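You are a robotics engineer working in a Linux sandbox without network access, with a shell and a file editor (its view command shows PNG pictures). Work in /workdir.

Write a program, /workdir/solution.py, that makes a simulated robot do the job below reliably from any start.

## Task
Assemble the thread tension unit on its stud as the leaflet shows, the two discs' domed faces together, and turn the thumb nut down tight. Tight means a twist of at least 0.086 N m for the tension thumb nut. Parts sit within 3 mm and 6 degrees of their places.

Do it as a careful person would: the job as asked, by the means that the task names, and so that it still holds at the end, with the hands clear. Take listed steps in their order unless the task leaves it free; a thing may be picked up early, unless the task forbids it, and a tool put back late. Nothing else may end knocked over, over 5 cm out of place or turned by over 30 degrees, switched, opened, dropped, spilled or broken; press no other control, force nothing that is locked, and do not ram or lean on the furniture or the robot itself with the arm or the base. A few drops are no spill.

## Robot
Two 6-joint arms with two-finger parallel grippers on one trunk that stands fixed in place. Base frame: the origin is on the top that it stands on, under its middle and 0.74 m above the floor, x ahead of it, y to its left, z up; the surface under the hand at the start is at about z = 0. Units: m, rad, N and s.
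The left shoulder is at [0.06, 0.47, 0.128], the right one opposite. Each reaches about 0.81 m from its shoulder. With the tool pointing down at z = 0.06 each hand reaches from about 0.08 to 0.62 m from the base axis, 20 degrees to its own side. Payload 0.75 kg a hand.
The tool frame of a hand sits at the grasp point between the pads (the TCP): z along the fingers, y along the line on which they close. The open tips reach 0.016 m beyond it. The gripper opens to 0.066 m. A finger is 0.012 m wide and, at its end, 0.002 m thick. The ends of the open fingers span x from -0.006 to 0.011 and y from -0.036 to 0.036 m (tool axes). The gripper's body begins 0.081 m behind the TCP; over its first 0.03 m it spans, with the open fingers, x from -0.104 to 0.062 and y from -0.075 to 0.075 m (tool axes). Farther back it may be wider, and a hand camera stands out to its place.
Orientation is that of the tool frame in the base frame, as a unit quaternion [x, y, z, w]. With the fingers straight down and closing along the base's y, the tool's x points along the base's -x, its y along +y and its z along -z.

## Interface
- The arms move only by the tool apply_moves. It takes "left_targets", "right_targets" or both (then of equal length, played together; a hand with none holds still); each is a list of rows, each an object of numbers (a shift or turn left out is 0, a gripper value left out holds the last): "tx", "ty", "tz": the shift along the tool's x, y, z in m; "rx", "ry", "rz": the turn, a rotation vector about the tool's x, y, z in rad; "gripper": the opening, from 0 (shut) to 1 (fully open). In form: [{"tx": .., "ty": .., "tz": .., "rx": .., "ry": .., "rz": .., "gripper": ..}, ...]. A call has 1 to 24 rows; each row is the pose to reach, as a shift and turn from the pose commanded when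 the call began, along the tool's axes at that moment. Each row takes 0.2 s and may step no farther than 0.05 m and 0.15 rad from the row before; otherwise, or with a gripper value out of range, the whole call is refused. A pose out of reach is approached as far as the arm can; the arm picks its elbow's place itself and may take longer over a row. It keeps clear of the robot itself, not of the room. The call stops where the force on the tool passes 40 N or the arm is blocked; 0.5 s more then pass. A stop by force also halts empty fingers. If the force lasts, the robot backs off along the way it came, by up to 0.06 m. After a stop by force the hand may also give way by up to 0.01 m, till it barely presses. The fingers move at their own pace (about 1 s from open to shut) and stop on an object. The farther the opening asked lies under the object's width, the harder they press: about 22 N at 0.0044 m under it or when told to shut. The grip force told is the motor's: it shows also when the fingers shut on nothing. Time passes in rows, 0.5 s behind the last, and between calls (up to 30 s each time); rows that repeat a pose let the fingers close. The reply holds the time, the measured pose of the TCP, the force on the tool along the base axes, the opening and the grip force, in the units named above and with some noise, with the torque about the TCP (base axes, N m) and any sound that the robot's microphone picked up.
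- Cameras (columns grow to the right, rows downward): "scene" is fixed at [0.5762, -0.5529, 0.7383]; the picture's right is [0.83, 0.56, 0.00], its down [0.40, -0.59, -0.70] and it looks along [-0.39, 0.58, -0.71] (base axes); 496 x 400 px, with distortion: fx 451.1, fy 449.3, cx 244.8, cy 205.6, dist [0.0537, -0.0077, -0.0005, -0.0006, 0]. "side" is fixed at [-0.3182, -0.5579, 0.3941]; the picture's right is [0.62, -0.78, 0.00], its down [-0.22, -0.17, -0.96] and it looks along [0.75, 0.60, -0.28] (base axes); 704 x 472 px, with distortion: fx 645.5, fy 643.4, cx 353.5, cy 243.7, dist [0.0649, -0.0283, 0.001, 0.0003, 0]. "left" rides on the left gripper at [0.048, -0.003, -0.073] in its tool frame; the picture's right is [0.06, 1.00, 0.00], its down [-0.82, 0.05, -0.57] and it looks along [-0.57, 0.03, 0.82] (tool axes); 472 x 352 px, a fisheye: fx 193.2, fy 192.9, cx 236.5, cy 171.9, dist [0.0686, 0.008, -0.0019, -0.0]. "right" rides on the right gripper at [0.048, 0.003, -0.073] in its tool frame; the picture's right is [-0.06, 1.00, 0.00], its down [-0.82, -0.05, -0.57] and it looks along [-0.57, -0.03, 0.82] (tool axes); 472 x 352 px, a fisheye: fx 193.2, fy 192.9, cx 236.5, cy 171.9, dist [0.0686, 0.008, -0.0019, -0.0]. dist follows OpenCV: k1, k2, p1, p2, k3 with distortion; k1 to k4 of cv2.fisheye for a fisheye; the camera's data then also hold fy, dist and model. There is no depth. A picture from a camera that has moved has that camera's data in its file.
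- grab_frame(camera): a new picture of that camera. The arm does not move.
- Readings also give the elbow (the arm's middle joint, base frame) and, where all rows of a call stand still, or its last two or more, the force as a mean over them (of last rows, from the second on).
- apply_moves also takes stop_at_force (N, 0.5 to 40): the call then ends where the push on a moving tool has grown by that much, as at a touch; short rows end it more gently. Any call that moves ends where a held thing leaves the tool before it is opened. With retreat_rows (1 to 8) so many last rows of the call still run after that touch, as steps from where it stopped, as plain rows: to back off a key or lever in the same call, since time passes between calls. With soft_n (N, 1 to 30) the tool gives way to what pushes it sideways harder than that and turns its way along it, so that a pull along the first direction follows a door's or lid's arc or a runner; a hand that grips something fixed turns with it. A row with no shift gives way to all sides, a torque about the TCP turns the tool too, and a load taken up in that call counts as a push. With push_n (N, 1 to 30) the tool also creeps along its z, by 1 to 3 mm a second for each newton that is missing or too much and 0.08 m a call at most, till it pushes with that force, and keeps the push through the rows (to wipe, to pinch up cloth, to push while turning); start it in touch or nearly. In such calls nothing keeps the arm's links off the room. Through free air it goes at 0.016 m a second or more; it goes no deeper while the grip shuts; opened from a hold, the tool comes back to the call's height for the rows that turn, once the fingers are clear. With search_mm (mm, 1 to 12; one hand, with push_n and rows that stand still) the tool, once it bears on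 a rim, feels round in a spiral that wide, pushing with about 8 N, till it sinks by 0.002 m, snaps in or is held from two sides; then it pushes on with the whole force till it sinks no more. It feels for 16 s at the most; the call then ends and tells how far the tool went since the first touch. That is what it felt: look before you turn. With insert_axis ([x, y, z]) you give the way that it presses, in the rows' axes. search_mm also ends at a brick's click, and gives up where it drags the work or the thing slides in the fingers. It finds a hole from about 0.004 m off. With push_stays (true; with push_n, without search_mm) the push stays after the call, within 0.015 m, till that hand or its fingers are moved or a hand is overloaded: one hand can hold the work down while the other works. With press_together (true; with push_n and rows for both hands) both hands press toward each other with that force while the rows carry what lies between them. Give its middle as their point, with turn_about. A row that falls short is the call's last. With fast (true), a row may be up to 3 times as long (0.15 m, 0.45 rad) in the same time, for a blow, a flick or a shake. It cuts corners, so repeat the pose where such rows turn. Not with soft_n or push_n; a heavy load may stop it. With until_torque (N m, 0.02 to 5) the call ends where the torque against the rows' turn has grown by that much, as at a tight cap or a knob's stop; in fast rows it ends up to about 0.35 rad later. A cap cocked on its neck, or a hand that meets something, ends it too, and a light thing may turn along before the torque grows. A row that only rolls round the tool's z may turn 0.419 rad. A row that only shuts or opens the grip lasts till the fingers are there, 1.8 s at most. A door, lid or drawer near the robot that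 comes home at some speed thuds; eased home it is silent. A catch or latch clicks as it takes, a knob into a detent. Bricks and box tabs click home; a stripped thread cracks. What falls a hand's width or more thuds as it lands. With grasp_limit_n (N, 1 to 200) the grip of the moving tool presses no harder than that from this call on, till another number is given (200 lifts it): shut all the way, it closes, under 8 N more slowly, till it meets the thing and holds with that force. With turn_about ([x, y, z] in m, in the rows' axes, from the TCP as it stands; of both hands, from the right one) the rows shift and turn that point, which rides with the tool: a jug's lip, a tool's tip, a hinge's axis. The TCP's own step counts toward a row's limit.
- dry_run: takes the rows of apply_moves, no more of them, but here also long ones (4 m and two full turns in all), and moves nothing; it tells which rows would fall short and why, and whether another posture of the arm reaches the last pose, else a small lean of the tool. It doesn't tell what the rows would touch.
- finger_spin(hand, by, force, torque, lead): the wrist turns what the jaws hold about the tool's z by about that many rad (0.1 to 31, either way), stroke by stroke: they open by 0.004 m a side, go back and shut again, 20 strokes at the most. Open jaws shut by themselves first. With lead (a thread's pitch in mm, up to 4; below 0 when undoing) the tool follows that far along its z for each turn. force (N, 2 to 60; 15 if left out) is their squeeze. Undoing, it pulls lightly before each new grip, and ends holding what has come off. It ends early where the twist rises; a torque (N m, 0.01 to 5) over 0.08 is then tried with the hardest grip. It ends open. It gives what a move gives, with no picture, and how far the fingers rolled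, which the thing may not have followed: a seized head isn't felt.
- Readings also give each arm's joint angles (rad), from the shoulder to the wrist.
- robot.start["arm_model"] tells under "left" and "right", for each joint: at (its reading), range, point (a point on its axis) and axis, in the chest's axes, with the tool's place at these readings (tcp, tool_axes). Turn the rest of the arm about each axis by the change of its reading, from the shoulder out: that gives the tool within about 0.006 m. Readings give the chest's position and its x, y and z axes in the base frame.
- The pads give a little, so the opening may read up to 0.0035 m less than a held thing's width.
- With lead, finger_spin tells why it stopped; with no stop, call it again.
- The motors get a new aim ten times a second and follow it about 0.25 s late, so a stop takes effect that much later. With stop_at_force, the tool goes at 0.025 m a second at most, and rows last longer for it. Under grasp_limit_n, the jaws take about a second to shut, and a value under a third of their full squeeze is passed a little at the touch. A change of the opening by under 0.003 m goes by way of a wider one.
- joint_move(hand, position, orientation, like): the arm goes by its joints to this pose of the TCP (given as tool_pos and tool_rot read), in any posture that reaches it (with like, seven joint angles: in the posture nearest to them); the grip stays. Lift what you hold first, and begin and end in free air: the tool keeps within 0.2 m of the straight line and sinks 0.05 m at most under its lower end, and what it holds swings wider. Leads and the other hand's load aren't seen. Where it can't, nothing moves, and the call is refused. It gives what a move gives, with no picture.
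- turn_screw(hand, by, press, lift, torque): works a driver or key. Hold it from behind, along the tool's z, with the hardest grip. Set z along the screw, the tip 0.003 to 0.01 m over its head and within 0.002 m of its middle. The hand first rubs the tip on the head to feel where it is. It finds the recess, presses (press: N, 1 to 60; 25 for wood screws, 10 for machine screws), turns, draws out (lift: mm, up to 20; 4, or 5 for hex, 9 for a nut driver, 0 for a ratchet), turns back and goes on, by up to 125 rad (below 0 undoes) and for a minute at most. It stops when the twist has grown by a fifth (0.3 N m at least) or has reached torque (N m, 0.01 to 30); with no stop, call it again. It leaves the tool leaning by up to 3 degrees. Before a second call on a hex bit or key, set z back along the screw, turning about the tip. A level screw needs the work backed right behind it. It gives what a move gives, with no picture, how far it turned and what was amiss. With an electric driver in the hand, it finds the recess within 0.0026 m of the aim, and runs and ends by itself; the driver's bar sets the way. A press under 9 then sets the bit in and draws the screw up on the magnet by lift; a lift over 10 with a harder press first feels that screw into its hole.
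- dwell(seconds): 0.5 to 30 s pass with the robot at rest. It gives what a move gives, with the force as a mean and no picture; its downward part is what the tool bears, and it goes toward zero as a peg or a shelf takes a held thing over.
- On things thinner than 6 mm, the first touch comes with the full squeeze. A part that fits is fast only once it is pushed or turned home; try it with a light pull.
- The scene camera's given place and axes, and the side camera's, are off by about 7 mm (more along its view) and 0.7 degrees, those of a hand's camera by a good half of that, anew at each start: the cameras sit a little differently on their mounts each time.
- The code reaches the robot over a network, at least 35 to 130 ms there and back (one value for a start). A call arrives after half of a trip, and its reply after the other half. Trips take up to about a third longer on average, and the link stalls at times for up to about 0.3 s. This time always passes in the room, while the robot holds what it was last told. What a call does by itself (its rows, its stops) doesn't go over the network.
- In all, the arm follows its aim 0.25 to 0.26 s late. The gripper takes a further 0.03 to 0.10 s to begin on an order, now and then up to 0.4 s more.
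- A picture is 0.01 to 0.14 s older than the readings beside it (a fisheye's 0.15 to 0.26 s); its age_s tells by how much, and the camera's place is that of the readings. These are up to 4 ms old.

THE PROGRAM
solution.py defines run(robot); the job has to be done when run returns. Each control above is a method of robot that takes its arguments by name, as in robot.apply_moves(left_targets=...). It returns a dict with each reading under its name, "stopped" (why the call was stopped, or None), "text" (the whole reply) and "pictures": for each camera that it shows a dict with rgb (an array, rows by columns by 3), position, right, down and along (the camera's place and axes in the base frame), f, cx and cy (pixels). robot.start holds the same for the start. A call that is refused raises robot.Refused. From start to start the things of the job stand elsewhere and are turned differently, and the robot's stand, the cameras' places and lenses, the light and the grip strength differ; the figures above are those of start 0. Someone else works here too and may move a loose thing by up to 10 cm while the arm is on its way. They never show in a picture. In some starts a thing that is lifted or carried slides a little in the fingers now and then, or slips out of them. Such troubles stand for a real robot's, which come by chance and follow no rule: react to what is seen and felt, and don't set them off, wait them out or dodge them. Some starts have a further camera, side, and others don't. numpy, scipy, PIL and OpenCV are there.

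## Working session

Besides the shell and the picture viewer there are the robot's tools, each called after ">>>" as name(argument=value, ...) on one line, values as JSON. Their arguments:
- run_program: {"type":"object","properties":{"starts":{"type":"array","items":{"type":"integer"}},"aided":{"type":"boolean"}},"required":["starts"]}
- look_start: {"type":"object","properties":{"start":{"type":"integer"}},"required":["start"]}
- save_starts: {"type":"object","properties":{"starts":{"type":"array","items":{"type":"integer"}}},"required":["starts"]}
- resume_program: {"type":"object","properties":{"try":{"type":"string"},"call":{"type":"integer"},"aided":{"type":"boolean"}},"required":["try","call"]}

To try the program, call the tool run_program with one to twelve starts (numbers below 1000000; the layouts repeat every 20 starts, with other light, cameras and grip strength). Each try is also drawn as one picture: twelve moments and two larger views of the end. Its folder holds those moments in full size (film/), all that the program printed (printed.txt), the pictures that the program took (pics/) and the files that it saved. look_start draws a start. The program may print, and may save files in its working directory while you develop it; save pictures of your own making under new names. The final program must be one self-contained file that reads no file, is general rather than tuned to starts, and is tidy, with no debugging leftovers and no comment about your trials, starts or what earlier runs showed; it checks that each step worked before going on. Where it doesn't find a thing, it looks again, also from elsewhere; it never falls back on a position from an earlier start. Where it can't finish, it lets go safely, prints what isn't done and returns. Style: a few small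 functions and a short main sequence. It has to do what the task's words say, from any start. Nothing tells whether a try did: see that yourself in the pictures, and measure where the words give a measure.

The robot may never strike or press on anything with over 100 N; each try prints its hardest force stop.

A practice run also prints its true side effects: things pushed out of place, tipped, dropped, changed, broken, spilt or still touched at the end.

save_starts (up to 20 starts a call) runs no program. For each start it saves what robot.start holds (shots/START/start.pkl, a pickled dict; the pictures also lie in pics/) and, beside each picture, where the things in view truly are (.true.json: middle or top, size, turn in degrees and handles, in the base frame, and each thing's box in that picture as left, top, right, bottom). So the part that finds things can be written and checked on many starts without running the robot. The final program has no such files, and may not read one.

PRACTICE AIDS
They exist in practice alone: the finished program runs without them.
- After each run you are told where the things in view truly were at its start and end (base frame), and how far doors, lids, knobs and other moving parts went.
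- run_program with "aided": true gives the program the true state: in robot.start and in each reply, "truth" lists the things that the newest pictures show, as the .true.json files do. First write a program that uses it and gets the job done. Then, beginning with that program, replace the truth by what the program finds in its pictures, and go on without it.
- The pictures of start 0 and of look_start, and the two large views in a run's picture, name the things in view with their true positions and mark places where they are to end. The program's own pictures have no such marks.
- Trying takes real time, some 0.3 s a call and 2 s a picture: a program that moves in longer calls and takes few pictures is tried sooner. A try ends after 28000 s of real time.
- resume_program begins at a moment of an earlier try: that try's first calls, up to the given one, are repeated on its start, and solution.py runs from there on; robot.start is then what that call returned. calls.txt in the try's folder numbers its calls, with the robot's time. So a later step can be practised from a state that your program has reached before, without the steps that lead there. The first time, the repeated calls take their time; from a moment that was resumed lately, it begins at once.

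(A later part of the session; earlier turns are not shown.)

```bash
cd /workdir && cat src/e_picture.py src/f_map.py src/g_search.py
```

```text
# ---------------------------------------------------------------- pictures

# The pose found, the information that the edges hold about it, the share of them found, and a score for comparing fits.
Fit = collections.namedtuple("Fit", "pose information share score")
FELT_TINT = np.array([0, -0.28, -0.27])
DRAWS = np.r_[np.zeros((1, 6)), 1.2 * np.random.default_rng(1).standard_normal((120, 6))]


def felt_like(tints):
    return (tints[..., 1] < -0.18) & (tints[..., 2] < -0.12)


class Picture:
    """A picture of a hand's camera. Points and poses are in the camera's axes."""

    def __init__(self, data, arm):
        self.arm, self.reading, self.rgb = arm, arm.reading, data["rgb"].astype(np.float32)
        self.screens = []       # the shapes, with their poses, that may hide something
        self.seen = {}          # the fits of the things that were looked for
        self.focal, self.centre = np.array([data["f"], data["fy"]]), np.array([data["cx"], data["cy"]])
        self.lens = np.r_[data["dist"][::-1], 1]
        smooth = cv2.GaussianBlur(self.rgb, (0, 0), 0.8)
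        level = np.sqrt(cv2.GaussianBlur(self.rgb.mean(2), (0, 0), 2) + 10)[..., None]
        dx, dy = (cv2.Sobel(smooth, -1, *order) / (8 * level) for order in ((1, 0), (0, 1)))
        xx, xy, yy = (dx * dx).sum(2), (dx * dy).sum(2), (dy * dy).sum(2)
        slope, strength = 0.5 * np.arctan2(2 * xy, xx - yy), np.sqrt(xx + yy)
        strength = strength / (strength + 1.0) * np.clip(2 * strength / (cv2.dilate(strength, None) + 1e-6) - 1, 0, 1)
        self.balance = np.zeros(3)
        tints = self.tints(self.rgb)
        felt = felt_like(tints)
        self.balance = np.median(tints[felt], axis=0) - FELT_TINT if felt.sum() > 2000 else np.array([4.8, 0, 0])
        self.contrast = np.array([strength * np.cos(slope - k * np.pi / 8) ** 8 for k in range(8)], np.float32)

    @property
    def camera(self):
        return self.arm.camera_at(self.reading)

    def project(self, points):
        off_axis = norm(points[..., :2]) + 1e-9
        theta = np.arctan2(off_axis, points[..., 2])
        bent = theta * np.polyval(self.lens, np.minimum(theta, 1.5) ** 2)
        return self.centre + self.focal * points[..., :2] * (bent / off_axis)[..., None]

    def ray(self, pixels):
        flat, angles = (pixels - self.centre) / self.focal, np.linspace(0, 1.5, 300)
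        theta = np.interp(norm(flat), angles * np.polyval(self.lens, angles ** 2), angles)[..., None]
        return np.concatenate([unit(flat) * np.sin(theta), np.cos(theta)], -1)

    def shows(self, pixels):
        inside = (pixels > 3).all(-1) & (pixels < np.array(self.rgb.shape[1::-1]) - 4).all(-1)
        return inside & (norm(pixels - self.centre) < 222)

    def colours(self, pixels):
        grid = pixels.astype(np.float32).reshape(len(pixels), -1, 2)
        found = cv2.remap(self.rgb, grid, None, cv2.INTER_CUBIC, borderMode=cv2.BORDER_REPLICATE)
        return found.reshape(pixels.shape[:-1] + (3,))

    def tints(self, colours):
        """Brightness, redness and blueness, on a log scale that is set by the felt."""
        return np.log(np.maximum(colours, 0) + 5) @ np.array([[0, 1, 0], [1, -1, -1], [0, 0, 1]]) - self.balance

    def covered(self):
        """1 where the screens are in the picture."""
        mask = np.zeros(self.rgb.shape[:2], np.uint8)
        for shape, T in self.screens:
            for solid in shape.solids:
                cv2.fillConvexPoly(mask, cv2.convexHull(self.project(apply(T, solid.points)).astype(np.int32)), 1)
        return cv2.dilate(mask, np.ones((9, 9))).astype(np.float32)

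    def trace(self, T, points, tangents):
        """Pixels and normals of the edges of a thing at T."""
        pixels = self.project(apply(T, points))
        along = unit(self.project(apply(T, points + 0.1 * tangents)) - pixels)
        return pixels, np.c_[along[:, 1], -along[:, 0]]

    def edges(self, shape, T):
        """The edges of shape at T that are in the picture and not behind one of the screens."""
        points, tangents = shape.edges(inv(T)[:3, 3])
        seen = self.shows(self.project(apply(T, points)))
        for screen, place in self.screens:
            if screen is not shape:
                seen &= ~screen.hides(inv(place)[:3, 3], apply(inv(place) @ T, points), 0.7)
        return points[seen], tangents[seen]

    def slide(self, pixels, normals, reach):
        """For each shift by up to reach pixels, how well the edges match the picture's."""
        kinds = np.round(np.arctan2(normals[:, 1], normals[:, 0]) * 8 / np.pi).astype(int) % 8
        span, (height, width) = np.arange(-reach, reach + 1), self.rgb.shape[:2]
        columns, rows = np.round(pixels).astype(int).T[:, :, None] + span
        return self.contrast[kinds[:, None, None], rows.clip(0, height - 1)[:, :, None],
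                             columns.clip(0, width - 1)[:, None, :]].mean(0)

    def seek(self, pixels, normals, reach):
        """How far along each normal the picture has an edge, and how clear that is (0..1)."""
        steps = np.arange(-reach - 1, reach + 1.01, 0.5)
        lines = pixels[:, None] + steps[:, None] * normals[:, None]
        values = sum(self.colours(lines + side * normals[:, None, ::-1] * [1, -1]) for side in (-0.7, 0, 0.7)) / 3
        slope = norm(values[:, 2:] - values[:, :-2]) / np.sqrt(values.mean((1, 2)) + 10)[:, None]
        before, at, after, steps = slope[:, :-2], slope[:, 1:-1], slope[:, 2:], steps[2:-2]
        merit = ((at >= before) & (at > after)) * np.minimum(at, 1 + 0.2 * at) * np.exp(-(steps / reach) ** 2)
        best = np.arange(len(merit)), merit.argmax(1)
        fine = 0.25 * np.clip((before - after) / (before - 2 * at + after - 1e-9), -1, 1)
        return (steps + fine)[best], np.clip((merit[best] > 0) * (at[best] - 0.25) / 0.8, 0, 1)

    def hunt(self, T, doubt, points, tangents, moves):
        """Pixels where the edges match best, among the poses that doubt allows around T."""
        shift = moves.mean(0)
        spread = shift @ doubt @ shift.T + np.eye(2)
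        warp = ((moves - shift) @ doubt * (moves - shift)).sum((1, 2)).mean()
        reach, centre = int(min(3 * np.sqrt(spread.diagonal().max()), 45)), self.project(apply(T, points)).mean(0)
        shifts = np.stack(np.meshgrid(*[np.arange(-reach, reach + 1)] * 2), -1)
        likely, found = np.exp(-(shifts @ np.linalg.inv(spread) * shifts).sum(-1) / 40), []
        for draw in DRAWS[:int(min(1 + 12 * warp, len(DRAWS)))]:
            pixels, normals = self.trace(nudged(T, np.linalg.cholesky(doubt) @ draw), points, tangents)
            pixels += centre - pixels.mean(0)
            some = slice(None, None, 1 + len(points) // 90)
            merit = self.slide(pixels[some], normals[some], reach) * likely
            found.append((merit.max(), pixels + shifts.reshape(-1, 2)[merit.argmax()]))
        return max(found, key=lambda pair: pair[0])[1]

    def fit(self, shape, guess, doubt):
        """Lay shape on the picture's edges, from the pose guess with the covariance doubt."""
        T, stiffness, hunted = guess, np.linalg.inv(doubt), None
        for reach in (0, 0, 3, 2, 1.5, 1.5):
            if hunted is None or reach == 2:
                points, tangents = self.edges(shape, T)
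                if len(points) < 12:
                    return Fit(guess, np.zeros((6, 6)), 0.0, 0.0)
            pixels, normals = self.trace(T, points, tangents)
            moves = np.stack([self.project(apply(nudged(T, d), points)) - pixels for d in 1e-4 * np.eye(6)], -1) / 1e-4
            if hunted is None:
                hunted = self.hunt(T, doubt, points, tangents, moves)
            misses, clear = self.seek(pixels, normals, reach) if reach else (((hunted - pixels) * normals).sum(1), 1)
            slopes, step, scale = (moves * normals[..., None]).sum(1), np.zeros(6), 0.25 * reach or 1.0
            for width in scale * np.array([4 if reach else 99, 2, 1.4, 1, 1]):
                weights = clear / (1 + ((misses - slopes @ step) / width) ** 2) ** 2 / (4 * scale ** 2)
                information = slopes.T * weights @ slopes
                pull = slopes.T * weights @ misses - stiffness @ offset(guess, T)
                step = np.linalg.solve(information + stiffness, pull)
            T = nudged(T, step)
        lengths, found = self.lengths(T, pixels), clear * np.exp(-((misses - slopes @ step) / 0.7) ** 4)
        return Fit(T, information, found @ lengths / lengths.sum(), (found - 0.4) @ lengths)

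    def lengths(self, T, pixels):
        """How many mm of edge each of the pixels stands for."""
        crowd = np.exp(-np.minimum(cdist(pixels, pixels, "sqeuclidean") / 6.25, 20)).sum(1)
        return 4.4 / crowd * norm(T[:3, 3]) / self.focal[0]


# ---------------------------------------------------------------- what is known

ARM_DOUBT = np.r_[np.radians([1.5] * 6), 2.5, 2.5, 4.5, np.radians([0.3] * 3)]
PLAY = np.radians([0.04, 0.04, 0.05, 0.12, 0.12, 0.12])     # of the joints: errors that change with the posture


def sigmas(across, up, tip, turn):
    return np.r_[across, across, up, np.radians([tip, tip, turn])]


class Thing:
    """A thing of some kind, whose pose counts from its holder: an arm, the block or the base."""

    def __init__(self, kind):
        self.kind, self.rest, self.holder, self.error = kind, None, None, np.zeros(6)
        self.grip = None        # where the fingers hold it
        self.misses = []        # the poses of the tool in which they failed to

    @property
    def pose(self):
        T = nudged(self.rest, self.error)
        return self.holder.pose @ T if self.holder else T

    @property
    def known(self):
        return self.rest is not None and getattr(self.holder, "known", True)

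    @property
    def middle(self):
        return apply(self.pose, self.kind.middle)

    def forget(self):
        self.rest = self.holder = None


class Map:
    """A Kalman filter over the errors of both arms and the poses of all things."""

    def __init__(self, arms, things):
        self.arms, self.things, self.slots, size = arms, things, {}, 0
        for member in arms + things:
            self.slots[member] = np.arange(size, size + len(member.error))
            size += len(member.error)
        self.cov = np.zeros((size, size))
        self.posture = {arm: arm.reading for arm in arms}
        self.slack = 0.0        # mm and degrees by which a single picture is mistrusted
        for arm in arms:
            self.cov[self.slots[arm], self.slots[arm]] = np.r_[ARM_DOUBT, PLAY] ** 2

    def put(self, thing, T, doubt, holder=None):
        """Forget what was known of the thing; it is at T in the base frame now."""
        slots = self.slots[thing]
        thing.rest, thing.holder, thing.error = inv(holder.pose) @ T if holder else T, holder, np.zeros(6)
        self.cov[slots], self.cov[:, slots] = 0, 0
        self.cov[slots, slots] = doubt ** 2

    def loosen(self, thing, doubt):
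        self.cov[self.slots[thing], self.slots[thing]] += doubt ** 2

    def sway(self, thing, T):
        """The thing may have moved about as far as to T, or the opposite way."""
        way = offset(thing.pose, T)
        self.cov[np.ix_(self.slots[thing], self.slots[thing])] += np.outer(way, way)

    def follow(self, picture):
        """The farther an arm has moved since its last picture, the less is known of the play in its joints."""
        arm = picture.arm
        kept, slots = np.exp(-0.15 - norm(picture.reading - self.posture[arm]) / 0.3), self.slots[arm][12:]
        self.posture[arm] = picture.reading
        arm.error[12:] *= kept
        self.cov[slots] *= kept
        self.cov[:, slots] *= kept
        self.cov[slots, slots] += (1 - kept ** 2) * PLAY ** 2

    def slopes(self, function, *members):
        """How the pose that function gives changes with the errors of the members."""
        T, slopes = function(), np.zeros((6, len(self.cov)))
        for member in set(members) - {None}:
            for i, slot in enumerate(self.slots[member]):
                member.error[i] += 1e-5
                slopes[:, slot] = offset(T, function()) / 1e-5
                member.error[i] -= 1e-5
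        return slopes

    def correct(self, slopes, pull, weight):
        gain = self.cov @ slopes.T
        for member, slots in self.slots.items():
            member.error += gain[slots] @ pull
        self.cov -= gain @ weight @ gain.T
        self.cov = (self.cov + self.cov.T) / 2

    def impose(self, thing, T, doubt):
        """Take as a measurement that the thing is at T."""
        slopes = self.slopes(lambda: thing.pose, thing, thing.holder)
        weight = np.linalg.inv(slopes @ self.cov @ slopes.T + np.diag(doubt ** 2))
        self.correct(slopes, weight @ offset(thing.pose, T), weight)

    def screens(self, arm):
        """What may hide a thing from the arm's camera: shapes with their poses in its axes."""
        view = inv(arm.camera)
        hands = [(part(round(other.width)), view @ other.pose) for other in self.arms for part in (fingers, palm)
                 if other is arm or norm(other.pose[:3, 3] - arm.pose[:3, 3]) < 150]
        return hands + [(thing.kind.shape, view @ thing.pose) for thing in self.things
                        if thing.known and (thing.holder or thing.kind is BLOCK)]

    def match(self, picture, shape, place, *members):
        """Fit shape, expected at place(), to the picture, and learn from it if it fits."""
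        def view():
            return inv(picture.camera) @ place()
        guess, slopes = view(), self.slopes(view, picture.arm, *members)
        depth = np.r_[inv(guess)[:3, 3], 0, 0, 0]
        flaw = 0.15 / np.abs(shape.corners[:, :2]).max()        # of the shape, as a share of its size
        noise = np.diag(np.repeat([0.1, flaw], 3) ** 2 + (self.slack * sigmas(1, 1, 1, 1)) ** 2) + np.outer(depth, depth) * flaw ** 2
        doubt = slopes @ self.cov @ slopes.T + noise
        fit = picture.fit(shape, guess, doubt)
        pull = np.linalg.solve(doubt, offset(guess, fit.pose))
        if fit.share < 0.42 or pull @ offset(guess, fit.pose) > 30:
            return None
        self.correct(slopes, pull, np.linalg.solve(np.eye(6) + fit.information @ doubt, fit.information))
        return fit

    def see(self, picture, thing):
        return self.match(picture, thing.kind.shape, lambda: thing.pose, thing, thing.holder)


# ---------------------------------------------------------------- searching

FELT, PEG = 12.0, 9.0       # heights of the board and of a peg's shoulder on it
CELL = 2.0
GRID = np.stack(np.meshgrid(np.arange(40, 510, CELL), np.arange(-410, 410, CELL), [0], indexing="ij"), -1)[:, :, 0]
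AXES = [rot(Z * 2.4 * i) @ rot(X * np.arccos(1 - (i + 0.5) / 50)) @ Z for i in range(100)]      # evenly spread directions
Spot = collections.namedtuple("Spot", "place looks")


def opened(image, size):
    """The image without what is narrower than size cells."""
    return cv2.morphologyEx(image.astype(np.float32), cv2.MORPH_OPEN, cv2.getStructuringElement(cv2.MORPH_ELLIPSE, (size, size)))


class TopView:
    """Pictures laid together on a level plane, each counting most where it looks straight down."""

    def __init__(self, pictures, height):
        self.points, layers = GRID + Z * height, []
        for picture in pictures:
            camera = picture.camera
            pixels = picture.project(apply(inv(camera), self.points)).astype(np.float32)
            shown = picture.shows(pixels) * (1 - cv2.remap(picture.covered(), pixels, None, cv2.INTER_LINEAR))
            tints = picture.tints(picture.colours(pixels))
            around = (cv2.medianBlur(np.clip(128 + 100 * tints, 0, 255).astype(np.uint8), 33) - 128.0) / 100
            odd = np.clip(norm((tints - around) / [0.8, 0.22, 0.22]), 0, 1) * ~felt_like(tints)
            layers.append(np.dstack([tints, odd, odd * 0 + 1]) * (shown * unit(camera[:3, 3] - self.points)[..., 2] ** 10)[..., None])
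        total = sum(layers)
        self.seen = total[..., 4] > 0.01
        self.tints, self.odd = total[..., :3] / (total[..., 4:] + 1e-9), self.seen * total[..., 3] / (total[..., 4] + 1e-9)

    def board(self):
        """The felt board, as a solid."""
        felt = opened(self.seen & felt_like(self.tints), 9) > 0
        if not felt.any():
            raise Trouble("the board is not in sight")
        middle, size, turn = cv2.minAreaRect(self.points[felt][:, :2].astype(np.float32))
        return Solid([(x, y, z) for x, y in cv2.boxPoints((middle, np.add(size, 10), turn)) for z in (-99, 99)], 500)

    def slabs(self):
        """The middles of the grey patches that are large enough for the block, the likeliest first."""
        grey = self.seen & (np.abs(self.tints[..., 1]) < 0.14) & (self.tints[..., 2] > -0.17)
        count, labels = cv2.connectedComponents(opened(cv2.medianBlur(grey.astype(np.uint8), 5), 19).astype(np.uint8))
        patches = [self.points[labels == label] for label in range(1, count)]
        patches.sort(key=lambda patch: abs(np.log(len(patch) * CELL ** 2 / 8500)) + norm(patch.mean(0) - GRID.mean((0, 1))) / 200)
        return [patch.mean(0) for patch in patches]

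    def spots(self):
        """The small things that stand out from their surroundings."""
        odd = cv2.GaussianBlur(opened(self.odd, 5), (0, 0), 3)
        peaks = (odd > 0.33) & (odd == cv2.dilate(odd, np.ones((13, 13))))
        peaks[:8] = peaks[-6:] = peaks[:, :8] = peaks[:, -8:] = False
        looks = np.dstack([cv2.GaussianBlur(self.tints, (0, 0), 1.5), odd])
        return list(map(Spot, self.points[peaks], looks[peaks]))


def strangeness(kind, spot):
    return norm(np.subtract(spot.looks, kind.looks) / [0.3, 0.09, 0.11, 0.14])


def has_colour(pictures, part):
    points = apply(part.pose, ring(0.7 * part.kind.radius, part.kind.middle[2]))
    tints = [picture.tints(picture.colours(picture.project(apply(inv(picture.camera), points)))) for picture in pictures]
    return norm((np.median(tints, (0, 1)) - part.kind.looks[:3])[1:]) < 0.3


def resting(shape, T, levels):
    """T raised or lowered until the shape stands on the nearest of the levels."""
    bottom = apply(T, shape.corners)[:, 2].min() - shape.corners[:, 2].min()
    return raised(T, min(np.subtract(levels, bottom), key=abs))


def settled(shape, T, levels):
    """As resting, and laid flat if it is nearly so."""
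    return resting(shape, aimed(T, Z * np.sign(T[2, 2])) if abs(T[2, 2]) > 0.995 else T, levels)


def ranked(fits):
    return sorted(fits, key=lambda fit: fit.score)


def likeliest(pictures, shape, guesses, reach, few):
    """The few of the guessed poses whose edges match the pictures most, when shifted by up to reach mm."""
    def merit(picture, T):
        points, tangents = picture.edges(shape, T)
        if len(points) < 12:
            return 0
        pixels, normals = picture.trace(T, points, tangents)
        some, pixel_reach = slice(None, None, 1 + len(points) // 120), int(reach * picture.focal[0] / norm(T[:3, 3])) + 1
        return (picture.slide(pixels[some], normals[some], pixel_reach).max() - 0.08) * picture.lengths(T, pixels).sum()
    return sorted(guesses, key=lambda T: sum(merit(picture, inv(picture.camera) @ T) for picture in pictures))[-few:]


def fit_all(pictures, shape, T, doubt):
    """Fit shape to one picture after the other, twice round. The pose is in the base frame."""
    cov, fits = np.diag(doubt ** 2), []
    for picture in pictures * 2:
        cov = cov + np.diag(sigmas(1, 1, 0.3, 0.3) ** 2)
        fits.append(picture.fit(shape, inv(picture.camera) @ T, cov))
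        if fits[-1].share > 0.4:
            T, cov = picture.camera @ fits[-1].pose, np.linalg.inv(np.linalg.inv(cov) + fits[-1].information)
    fits = fits[len(pictures):]
    return Fit(T, None, np.mean([fit.share for fit in fits]), np.mean([fit.score for fit in fits]))


def explain(pictures, kind, place, levels, flat):
    """How a part of this kind, lying flat or aslant near place, fits the pictures best; upright has the benefit."""
    def merit(fit):
        afloat = abs(resting(kind.shape, fit.pose, levels)[2, 3] - fit.pose[2, 3])
        return fit.score * (1 + 0.1 * (abs(fit.pose[2, 2]) > 0.997) + 0.04 * fit.pose[2, 2]) - max(afloat - 2.5, 0)

    body, tip = Shape(*kind.shape.solids[:1]) if kind.keyed else kind.shape, 1 if flat else 9
    guesses = [resting(body, aimed(pose(place), axis) @ pose(-Z * body.corners[:, 2].mean()), [level])
               for axis, level in (itertools.product((Z, -Z), levels) if flat else itertools.product(AXES, [np.mean(levels[:2])]))]
    fits = [fit_all(pictures, body, T, sigmas(5, 1.5 if flat else 5, tip, 1)) for T in likeliest(pictures, body, guesses, 10, 6)]
    if kind.keyed:
        turns = [fit.pose @ spin(Z, turn) for fit in sorted(fits, key=merit)[-4:] for turn in range(0, 360, 9)]
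        fits = [fit_all(pictures, kind.shape, T, sigmas(1.5, 1.5, tip / 2, 4)) for T in likeliest(pictures, kind.shape, turns, 1.5, 4)]
    return max(fits, key=merit)._replace(score=max(map(merit, fits)))
```

```bash
cd /workdir && cat src/h_job.py
```

```text
# ---------------------------------------------------------------- moving about and looking

TRAVEL = 170.0              # a height of the tool at which the fingers and their load pass over the stud
SPOT = Shape(turned((13, 0), (13, 28)))
TRUNK = Shape(turned((45, 0), (45, 400)))
PEDESTAL = Shape(turned((80, 0), (80, 150)))
SURVEY = ((390, 200, 0), (270, 200, 0), (140, 200, 0), (190, 90, -90), (190, 330, -90), (380, 330, -90), (380, 90, -90))


class Bench:
    """Both arms, and what they find out about the things before them."""

    def __init__(self, robot):
        self.robot, self.arms = robot, [Arm(robot, name) for name in ("left", "right")]
        self.block, self.parts = Thing(BLOCK), [Thing(kind) for kind in PARTS]
        self.map = Map(self.arms, [self.block] + self.parts)
        self.board, self.spots, self.unexamined = None, [], []
        self.vacant = []        # places where there was no part, or is none any more
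        for arm in self.arms:
            picture = Picture(robot.start["pictures"][arm.name], arm)
            picture.screens = [(palm(round(arm.width)), inv(arm.camera) @ arm.pose)]
            self.map.match(picture, fingers(round(arm.width, 1)), lambda: arm.pose)

    def other(self, arm):
        return self.arms[arm is self.arms[0]]

    def nearest(self, point):
        return min(self.arms, key=lambda arm: norm(arm.shoulder - point))

    def on_stud(self, height, turn=0.0):
        return self.block.pose @ pose(Z * height) @ spin(Z, turn)

    def at_stud(self, arm, height, roll=0.0):
        """The tool along the stud, with its tips at height and its last joint at roll."""
        T = self.on_stud(height) @ spin(Y, 180) @ pose(-PAD[2] * Z)
        return T @ spin(Z, np.degrees(roll - arm.inverse(T)[5])) @ pose(-PAD[0] * X)

    def comfort(self, arm):
        """Above zero if the arm's hand can stand upright over the stud."""
        return arm.ease(self.at_stud(arm, STUD_TOP))

    def rise(self, arm):
        """A hand at the stud leaves along it."""
        tips = apply(inv(self.block.pose) @ arm.pose, PAD) if self.block.known else None
        if tips is not None and norm(tips[:2]) < 45 and tips[2] < STUD_TOP + 15:
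            arm.go(arm.aloft(pose(self.block.pose[:3, 2] * (STUD_TOP + 20 - tips[2])) @ arm.pose, 0), step=12)

    def park(self, arm):
        home = arm.facing((250, 430 * arm.side, 230))
        if norm(arm.pose[:3, 3] - home[:3, 3]) > 40:
            self.rise(arm)
            arm.travel(home, TRAVEL)

    def travel(self, arm, goal, grip=None):
        """One arm at a time works over the board."""
        self.park(self.other(arm))
        self.rise(arm)
        arm.travel(goal, TRAVEL, None if any(part.holder is arm for part in self.parts) else grip)

    def ground(self, points):
        """The height of the surface under each of the points; what stands beside or behind the board is taken to be tall."""
        if not self.board:
            return np.full(len(points), FELT)
        (_, right, _), (far, left, _) = self.board.corners.min(0), self.board.corners.max(0)
        felt = self.board.gap(points * [1, 1, 0]) < 0
        return np.where((points[:, 0] > far) | (points[:, 1] > left) | (points[:, 1] < right), 80, FELT * felt)

    def levels(self, place):
        """The heights at which a part may stand near place: on the block, or on the bench, the felt or a peg."""
        x, y, _ = apply(inv(self.block.pose), place)
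        if BLOCK.shape.solids[0].gap(np.array([x, y, 9])) < 0:
            return [apply(self.block.pose, (x, y, z))[2] for z in (27, 31)]
        gap = self.board.gap(place)
        return [0.0] * int(gap > -20) + [FELT, FELT + PEG] * int(gap < 20)

    def headroom(self, T, width, floor=0.0):
        points = apply(T, hand(width).points)
        return (points[:, 2] - np.maximum(self.ground(points), floor)).min()

    def clearance(self, shape, T, but=None):
        """About how far shape at T is from the robot, from all things but one, and from the spots where something was seen."""
        things = [thing for thing in self.map.things if thing.known and thing.holder not in self.arms and thing is not but]
        others = [(thing.kind.shape, thing.pose) for thing in things] + [(TRUNK, pose())]
        others += [(PEDESTAL, pose(arm.shoulder * [1, 1, 0])) for arm in self.arms]
        others += [(SPOT, pose(spot.place * [1, 1, 0])) for spot in self.unexplained(self.spots)]
        return min([shape.gap(other, inv(T) @ place) for other, place in others
                    if norm(place[:2, 3] - T[:2, 3]) < 110 + 2 * other.corners[:, 1].max()], default=99)

    def unexplained(self, spots):
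        middles = [part.middle for part in self.parts if part.known and not part.holder]
        return [spot for spot in spots if all(norm((spot.place - middle)[:2]) > 22 for middle in middles)]

    def free(self, arm, T, width, margin):
        return arm.reaches(T) and self.headroom(T, width) > margin and self.clearance(hand(width), T) > margin

    def look(self, arm):
        picture = Picture(self.robot.grab_frame(camera=arm.name)["pictures"][arm.name], arm)
        picture.screens = self.map.screens(arm)
        self.study(picture)
        picture.screens = self.map.screens(arm)
        return picture

    def study(self, picture):
        """Learn from the loose things near the camera that the picture shows where they are expected."""
        self.map.follow(picture)
        for thing in self.map.things:
            if thing.known and not thing.holder:
                self.map.loosen(thing, sigmas(0.05, 0, 0, 0.05))
                if norm(thing.middle - picture.camera[:3, 3]) < (400 if thing is self.block else 200):
                    picture.seen[thing] = self.map.see(picture, thing)

    def look_at(self, arm, point, distance, turn=0, lean=0):
        """Look from about that distance, turn and lean, as far as the reach and the things around allow."""
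        for back, more, out in itertools.product((0, 30, 60, 110, 170), (0, 45, -45, 90, -90), (0, 15, 30, 45)):
            T = arm.facing(point, 0, -out) @ spin(Z, turn + more) @ spin(Y, lean) @ pose((-20, 0, 73 - distance - back))
            if self.free(arm, T, OPEN, 12):
                self.travel(arm, T, OPEN)
                return self.look(arm)
        raise Trouble("there is no place to look from")

    def survey(self):
        """Look over the whole bench for the block and for the spots where parts may lie."""
        pictures = []
        for arm, (x, y, turn) in itertools.product(self.arms, SURVEY):
            self.travel(arm, pose((x, y * arm.side, 190)) @ spin(Z, turn * arm.side) @ spin(Y, 180), OPEN)
            pictures.append(self.look(arm))
        if self.block.known:
            self.check_block(*pictures)
        else:
            self.board = self.board or TopView(pictures, FELT).board()
            self.find_block(TopView(pictures, FELT + 27).slabs())
            self.calibrate(pictures)
            for picture in pictures:
                picture.screens.append((BLOCK.shape, inv(picture.camera) @ self.block.pose))
        view = TopView(pictures, FELT + 3)
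        self.board = view.board()
        self.spots = [spot for spot in view.spots() if self.ground(spot.place + ring(15, 0)).max() <= FELT
                      and norm(spot.place) > 70 and norm((spot.place - self.nearest(spot.place).shoulder)[:2]) > 125]
        for part in self.parts:
            if part.known and not part.holder and all(norm((spot.place - part.middle)[:2]) > 22 for spot in self.spots):
                part.forget()
        self.unexamined = self.unexplained(self.spots)

    def find_block(self, places):
        """Its outline is the same both ways round, so a picture also has to tell on which side the pin is."""
        for place, turn in itertools.product(places[:3], (0, 90, -90)):
            pictures = [self.look_at(self.nearest(place), place, 220, turn, -12)]
            guesses = [pose((*place[:2], FELT)) @ spin(Y, tip) @ spin(Z, turn) for turn in range(0, 180, 6) for tip in (0, -12)]
            fits = [fit_all(pictures, BLOCK.shape, T, sigmas(14, 8, 4, 3)) for T in likeliest(pictures, BLOCK.shape, guesses, 40, 5)]
            worse, better = ranked(fit_all(pictures, BLOCK.shape, ranked(fits)[-1].pose @ spin(Z, turn), sigmas(2, 4, 2, 1)) for turn in (0, 180))
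            if better.share > 0.65 and better.score > worse.score + 25:
                return self.map.put(self.block, better.pose, sigmas(15, 15, 5, 5))
        raise Trouble("the block is not in sight")

    def check_block(self, *pictures):
        if not any(picture.seen.get(self.block) for picture in pictures):
            self.lose(self.block, "is not where it was")

    def calibrate(self, others):
        """Views of the block from several postures tell the errors of the arms' readings; they are trusted more each time round."""
        first, views = self.nearest(self.block.middle), ((230, 0, 0), (200, 75, -12), (200, -75, -12), (190, 0, -35), (180, 0, 12))
        self.map.slack = 3
        pictures = [self.look_at(arm, self.block.middle - 20 * Z, *view) for arm in (first, self.other(first)) for view in views]
        for self.map.slack in (1, 0):
            for picture in pictures + others:
                self.study(picture)
            if tilt(self.block.pose) < 5.5:
                level = self.ground(self.block.middle[None])
                self.map.impose(self.block, settled(BLOCK.shape, self.block.pose, level), sigmas(999, 0.1, 0.1, 999))
            else:
                self.map.impose(self.block, resting(BLOCK.shape, self.block.pose, [0]), sigmas(999, 1, 99, 999))
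        if any(sum(bool(picture.seen.get(self.block)) for picture in pictures if picture.arm is arm) < 3 for arm in self.arms):
            self.lose(self.block, "is not made out well enough")

    def examine(self, spot, wanted):
        """Look at a spot from three sides, and note the part that lies there: the wanted one, or one of the spot's colour."""
        arm, levels, found = self.nearest(spot.place), self.levels(spot.place), []
        pictures = [self.look_at(arm, spot.place, 125, *view) for view in ((0, -15), (100, -25), (-100, -25))]
        loose = sorted((part for part in self.parts if not part.holder), key=lambda part: (part is not wanted, strangeness(part.kind, spot)))
        for flat, parts in ((True, loose[:5]), (False, loose[:3])):
            found += [(explain(pictures, part.kind, spot.place, levels, flat), part) for part in parts]
            fit, part = max(found, key=lambda pair: pair[0].score * np.exp(-(strangeness(pair[1].kind, spot) / 5.5) ** 2 - 0.2 * pair[1].known))
            if fit.share > 0.6:
                break
        flat = abs(fit.pose[2, 2]) > 0.995
        if fit.share > (0.52 if flat else 0.56) and fit.score > 13 + 7 * part.known:
            T = pose(fit.pose[:3, 3], settled(part.kind.shape, fit.pose, levels)[:3, :3])
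            self.map.put(part, T, sigmas(2, 1.5, 1 if flat else 4, 2))
        else:
            self.vacant.append(spot.place)

    def candidates(self, kind):
        """The spots that have the colour of this kind; after another survey, less likely ones and the block's top; then all."""
        def unlike(spot):
            return strangeness(kind, spot) + 2 * any(norm((spot.place - place)[:2]) < 20 for place in self.vacant)
        for survey, limit in enumerate((3, 5, 99)):
            if survey:
                self.survey()
            self.unexamined.sort(key=unlike)
            while self.unexamined and unlike(self.unexamined[0]) < limit:
                yield self.unexamined.pop(0)
            if survey == 1:
                yield from (Spot(place, kind.looks) for place in apply(self.block.pose, ring(30, 30, count=8)))

    def find(self, part):
        """Examine one spot after the other until the part turns up; the last place to look is on the stud."""
        for spot in self.candidates(part.kind):
            self.examine(spot, part)
            if part.known:
                return
        self.expect_on_stud(part)

    def expect_on_stud(self, part):
        self.map.put(part, self.on_stud(part.kind.seat), sigmas(0.5, 1, 2, 2), self.block)

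    def lose(self, thing, how):
        """The thing has to be searched for anew."""
        thing.forget()
        self.unexamined = []
        raise Trouble(f"the {thing.kind.name} {how}")
```

```bash
cd /workdir && cat src/i_hands.py
```

```text
# ---------------------------------------------------------------- handling the parts

DEPTH = 4.5                 # how far behind the tips a thing is best held


def grasp(grip, turn, lean):
    """The tool in a thing's axes, as it holds it at grip."""
    return pose((grip[0], 0, grip[1])) @ spin(Z, turn) @ spin(Y, 180 + lean) @ pose(Z * DEPTH - PAD)


def upright(held):
    """Whether a part, held so in the tool's axes, has its top toward the hand."""
    return held[2, 2] < -0.65


def turns(kind, grip):
    """The ways round in which the fingers can take a part at grip."""
    return (0, 180) if grip[0] else (0, 180, 30, -30, 150, -150) if kind.keyed else range(0, 360, 15)


def hidden(kind, grip, turn):
    """0 to 1: how far the hole for the pin points away from the hand's camera."""
    return kind.keyed * abs(180 * (grip[0] < PIN) - abs(turn)) / 180


def opening(grip):
    return grip[2] + 11


def wide(part):
    """The opening at which the fingers pass all that is on the stud."""
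    return max(42, 2 * round(part.kind.radius) + 10)


class Hands(Bench):
    """Takes the parts up, and sees to it that they are held the right way."""

    def holding(self, arm, held, height, turn, most=16):
        """The tool as it holds a part on the stud's axis; both lean by up to most degrees if the reach demands it."""
        goal = self.on_stud(height, turn)
        return arm.leant(goal @ inv(held), goal[:3, 3], most)

    def plan_fit(self, arm, part, held, most=16, roll=3.0):
        """For a part held so in the tool's axes: its turn on the stud, and the height at which to let it go."""
        kind, options = part.kind, []
        if not upright(held) or kind.keyed and self.comfort(arm) < min(self.comfort(self.other(arm)), 0):
            return None
        low = kind.seat + max(5 - apply(inv(held), fingers(OPEN).corners)[:, 2].min(), 2)
        for turn in (0,) if kind.keyed else range(0, 360, 10):
            top, seat = (self.holding(arm, held, height, turn, most) for height in (STUD_TOP + 8, low))
            if arm.reaches(top) and arm.reaches(seat) and abs(arm.inverse(top)[5]) < roll:
                cost = abs(arm.inverse(top)[5]) + 2 * abs(seat[:3, 1] @ self.block.pose[:3, 0]) + tilt(inv(self.block.pose) @ top @ held)
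                options.append((cost, turn))
        for (_, turn), height in itertools.product(sorted(options)[:3], low + np.arange(0, 1 if kind.keyed else 40, 5)):
            if self.clearance(hand(wide(part)), self.holding(arm, held, height, turn, most), part) > 2.5:
                return turn, height
        return None

    def can_fit(self, arm, part, held, grip):
        """As plan_fit, for the best grip, and with something in reserve for a part that swings."""
        return grip is part.kind.grips[0] and self.plan_fit(arm, part, held, 10 * part.kind.keyed, 2.75)

    def can_set_upright(self, arm, part, held, grip):
        return held[2, 2] < -0.3

    def grasps(self, part, lying):
        """Each arm, grip and tool pose by which the part can be taken as it is lying, the easiest first."""
        options, floor = [], self.levels(lying[:3, 3])[0]
        for grip in part.kind.grips:
            for turn, lean in itertools.product(turns(part.kind, grip), range(-180, 180, 10)):
                T = lying @ grasp(grip, turn, lean)
                sunk = -self.headroom(T, opening(grip), floor) if T[2, 2] < -0.6 else 99
                if sunk * -T[2, 2] < DEPTH - 0.2 > sunk - 2:
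                    T = raised(T, max(sunk + min(0.7, 2 * grip[1] - 3.3), 0))       # on a thin thing the tips touch down
                    cost = tilt(T @ spin(X, 180)) + 60 * part.kind.grips.index(grip) + 60 * hidden(part.kind, grip, turn)
                    cost += 60 * sum(norm(offset(T, miss)[3:]) < 0.5 for miss in part.misses)
                    options += [(cost + 6 * abs(arm.inverse(T)[5]) + norm(T[:3, 3] - arm.shoulder) / 10, arm, grip, T)
                                for arm in self.arms if arm.reaches(T, 0.05) and arm.reaches(T @ pose(-30 * Z), 0.05)]
        return [option[1:] for option in sorted(options, key=lambda option: option[0])]

    def plan_pick(self, part, lying, tests, margins=(2, -2)):
        """The easiest of the grasps that is clear of other things and passes the first test that any of them passes."""
        grasps = self.grasps(part, lying)
        for margin, test in itertools.product(margins, tests):
            failed = set()
            for arm, grip, T in grasps:
                held = inv(T) @ lying
                alike = arm, grip, *held[:3, 0 if part.kind.keyed else 2].round(2), held[0, 2].round(2)
                if alike not in failed and all(self.clearance(hand(opening(grip)), T @ pose(-back * Z), part) > margin for back in (0, 30)):
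                    if test(arm, part, held, grip):
                        return arm, grip, inv(held)
                    failed.add(alike)
        return None

    def pick(self, part):
        """Take the part up: if possible so that the same hand can fit it, else so that it can be set down or handed over."""
        loose = not part.holder
        lying = settled(part.kind.shape, part.pose, self.levels(part.middle)) if loose else part.pose
        plan = self.plan_pick(part, lying, [self.can_fit, self.can_set_upright, self.plan_handover])
        if not plan:
            self.lose(part, "cannot be taken up as it lies")
        arm, grip, relative = plan
        self.travel(arm, part.pose @ relative @ pose(-30 * Z), opening(grip))
        self.close_on(arm, part, relative, grip)
        if loose:
            self.vacant.append(part.middle)
            arm.go(arm.aloft(raised(arm.pose, 25), 0), step=6)

    def close_on(self, arm, part, relative, grip):
        """From nearby, put the fingers around the part, shut them and see that they hold it."""
        for back in (8, 0):
            self.map.loosen(part, sigmas(0.5, 0.3, 0.1, 1) * (3 if back else 1))
            if not self.find_again(arm, part) and back:
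                self.miss(part, "is not where it was")
            arm.arrive(part.pose @ relative @ pose(-back * Z), 2.0 if back else 0.8)
        self.find_again(arm, part)
        before = part.pose
        arm.grip(0, grasp_limit_n=200)
        if abs(arm.width - grip[2] + 0.5) > 2.2 + len(part.misses):
            part.misses.append(arm.pose)
            arm.grip(opening(grip))
            arm.go(arm.aloft(arm.pose @ pose(-30 * Z), 0), step=10)
            self.miss(part, "is not in the fingers")
        part.grip = grip
        self.hold(arm, part, before)

    def miss(self, part, how):
        """A loose part has to be searched for anew; any other gets another look where it is."""
        if part.holder:
            raise Trouble(f"the {part.kind.name} {how}")
        self.lose(part, how)

    def find_again(self, arm, part):
        picture = self.look(arm)
        return self.map.see(picture, part) if part.holder else picture.seen.get(part)

    def hold(self, arm, part, T):
        """Note that the part is about at T, midway between the pads."""
        aside = apply(inv(arm.pose) @ T, (part.grip[0], 0, part.grip[1]))[1]
        self.map.put(part, pose(-aside * arm.pose[:3, 1]) @ T, sigmas(0.5, 0.5, 1.5, 2), arm)

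    def swung(self, arm, part, degrees):
        """The held part's pose after a swing about the line between the pads."""
        pivot = pose(apply(part.pose, (part.grip[0], 0, part.grip[1])), arm.pose[:3, :3])
        return pivot @ spin(Y, degrees) @ inv(pivot) @ part.pose

    def let_go(self, arm, part):
        """Open the fingers; a part that is in line with the stud is expected to slide down on it."""
        arm.grip(wide(part))
        if self.block.known and norm(offset(self.block.pose, part.pose)[:2]) < 15:
            self.expect_on_stud(part)
            self.map.loosen(self.block, sigmas(0.7, 0, 0, 0.7))
            self.rise(arm)
        else:
            part.forget()

    def check_grip(self, arm, part, touched=False):
        """Look how the part sits in the fingers: it may have slid, swung or rolled."""
        def fit(T, doubt):
            found = picture.fit(part.kind.shape, inv(picture.camera) @ T, np.diag(doubt ** 2))
            return found._replace(pose=picture.camera @ found.pose)

        picture = self.look(arm)
        if arm.width < part.grip[2] - 4.5:
            self.let_go(arm, part)
            self.miss(part, "has slipped out of the fingers")
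        same = fit(part.pose, sigmas(0.6, 0.4, 2, 2))
        if touched or same.share < 0.6:
            rolls = (0, 8, -8, 16, -16, 24, -24) if part.kind.keyed and not part.grip[0] else (0,)
            guesses = [self.swung(arm, part, turn) @ spin(Z, roll) for turn in range(-72, 73, 6) for roll in rolls]
            fits = [fit(T, sigmas(0.8, 2.5, 3, 3)) for T in [part.pose] + likeliest([picture], part.kind.shape, guesses, 5, 6)]
            other = max(fits, key=lambda fit: fit.score - 7 * norm(offset(part.pose, fit.pose)[3:]))
            if other.score > same.score + 0.15 * abs(same.score) + 3 and other.share > 0.5:
                self.hold(arm, part, other.pose)
        self.map.loosen(part, sigmas(0.1, 0.15, 0.5, 1))
        self.map.sway(part, self.swung(arm, part, 3 if touched else 1))
        self.map.see(picture, part)
        return picture

    def meetings(self, giver):
        """Poses in which a hand can hold something out to the other."""
        poses = [aimed(pose((290, 0, 230)), axis) @ spin(Z, turn) for axis in AXES if axis[1] * giver.side < -0.2 for turn in range(0, 360, 30)]
        return [T for T in poses if giver.reaches(T, 0.2) and giver.reaches(T @ pose(-70 * Z))]

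    def plan_handover(self, giver, part, held, holds):
        """Where the giver holds the part out, and the grip and the grasp by which the other hand can take it and fit it."""
        taker, meetings, options = self.other(giver), self.meetings(giver), []
        for grip in part.kind.grips:
            for turn, lean in itertools.product(turns(part.kind, grip), (0, 15, -15, 30, -30)):
                T = held @ grasp(grip, turn, lean)
                gap = min(hand(holds[2]).gap(hand(width), T) for width in (grip[2], opening(grip))) if T[2, 2] < 0.5 else 0
                if gap > 2:
                    options.append((abs(lean) / 10 - min(gap, 6) - inv(T)[0, 2] + 3 * hidden(part.kind, grip, turn), grip, grasp(grip, turn, lean)))
        for _, grip, relative in sorted(options, key=lambda option: option[0])[:40]:
            if self.plan_fit(taker, part, inv(relative)) or part.kind.keyed:
                def ease(T):
                    taking = T @ held @ relative
                    return min(giver.ease(T), taker.ease(taking), taker.ease(taking @ pose(-110 * Z)) + 0.1, -taking[1, 2] * taker.side)
                best = max(meetings, key=ease)
                if ease(best) > 0.2:
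                    return best, grip, relative
        return None

    def hand_over(self, giver, part, meeting, grip, relative):
        taker, holds = self.other(giver), part.grip
        self.travel(giver, meeting)
        self.check_grip(giver, part)
        taker.go(part.pose @ relative @ pose(-110 * Z), part.pose @ relative @ pose(-35 * Z), grip=opening(grip))
        try:
            self.close_on(taker, part, relative, grip)
            giver.grip(opening(holds))
        finally:
            leaving = giver if part.holder is taker else taker
            leaving.go(leaving.pose @ pose(-30 * Z), leaving.pose @ pose(-70 * Z), step=10)
            self.park(leaving)

    def put_down(self, arm, part, for_good=False):
        """Set the part on a free place of the felt: upright if that can be, and so that a hand can take and fit it from there."""
        held, shape = inv(arm.pose) @ part.pose, part.kind.shape
        steep = spin(unit(np.cross(held[2, :3], -Z)), max(angle(held[2, :3], -Z) - 45, 0)) @ inv(held)
        places = sorted(GRID[::12, ::12].reshape(-1, 3), key=lambda place: norm(place - [280, 0, 0]))
        places = (place for place in places if self.board.gap(place) < -20 and self.clearance(SPOT, pose(place + FELT * Z)) > 35)
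        for place, turn in itertools.product(itertools.islice(places, 8), range(0, 360, 30)):
            T = pose(place) @ spin(Z, turn) @ steep
            T = raised(T, 1 + FELT - min(apply(T @ held, shape.corners)[:, 2].min(), apply(T, hand(OPEN).corners)[:, 2].min()))
            lying = resting(shape, aimed(T @ held, Z * np.sign((T @ held)[2, 2])), [FELT])
            if self.free(arm, T, opening(part.grip), 0.5) and (for_good or lying[2, 2] < 0 or self.plan_pick(part, lying, [self.can_fit], [2])):
                self.travel(arm, arm.aloft(raised(T, 15), 0))
                arm.arrive(T, 1.5, step=3)
                arm.grip(opening(part.grip))
                self.map.put(part, lying, sigmas(2 + norm(offset(T @ held, lying)[:3]) / 2, 1, 1, 3))
                return arm.go(arm.aloft(T @ pose(-40 * Z), 0), step=10)
        raise Trouble(f"there is no place to set the {part.kind.name} down")
```

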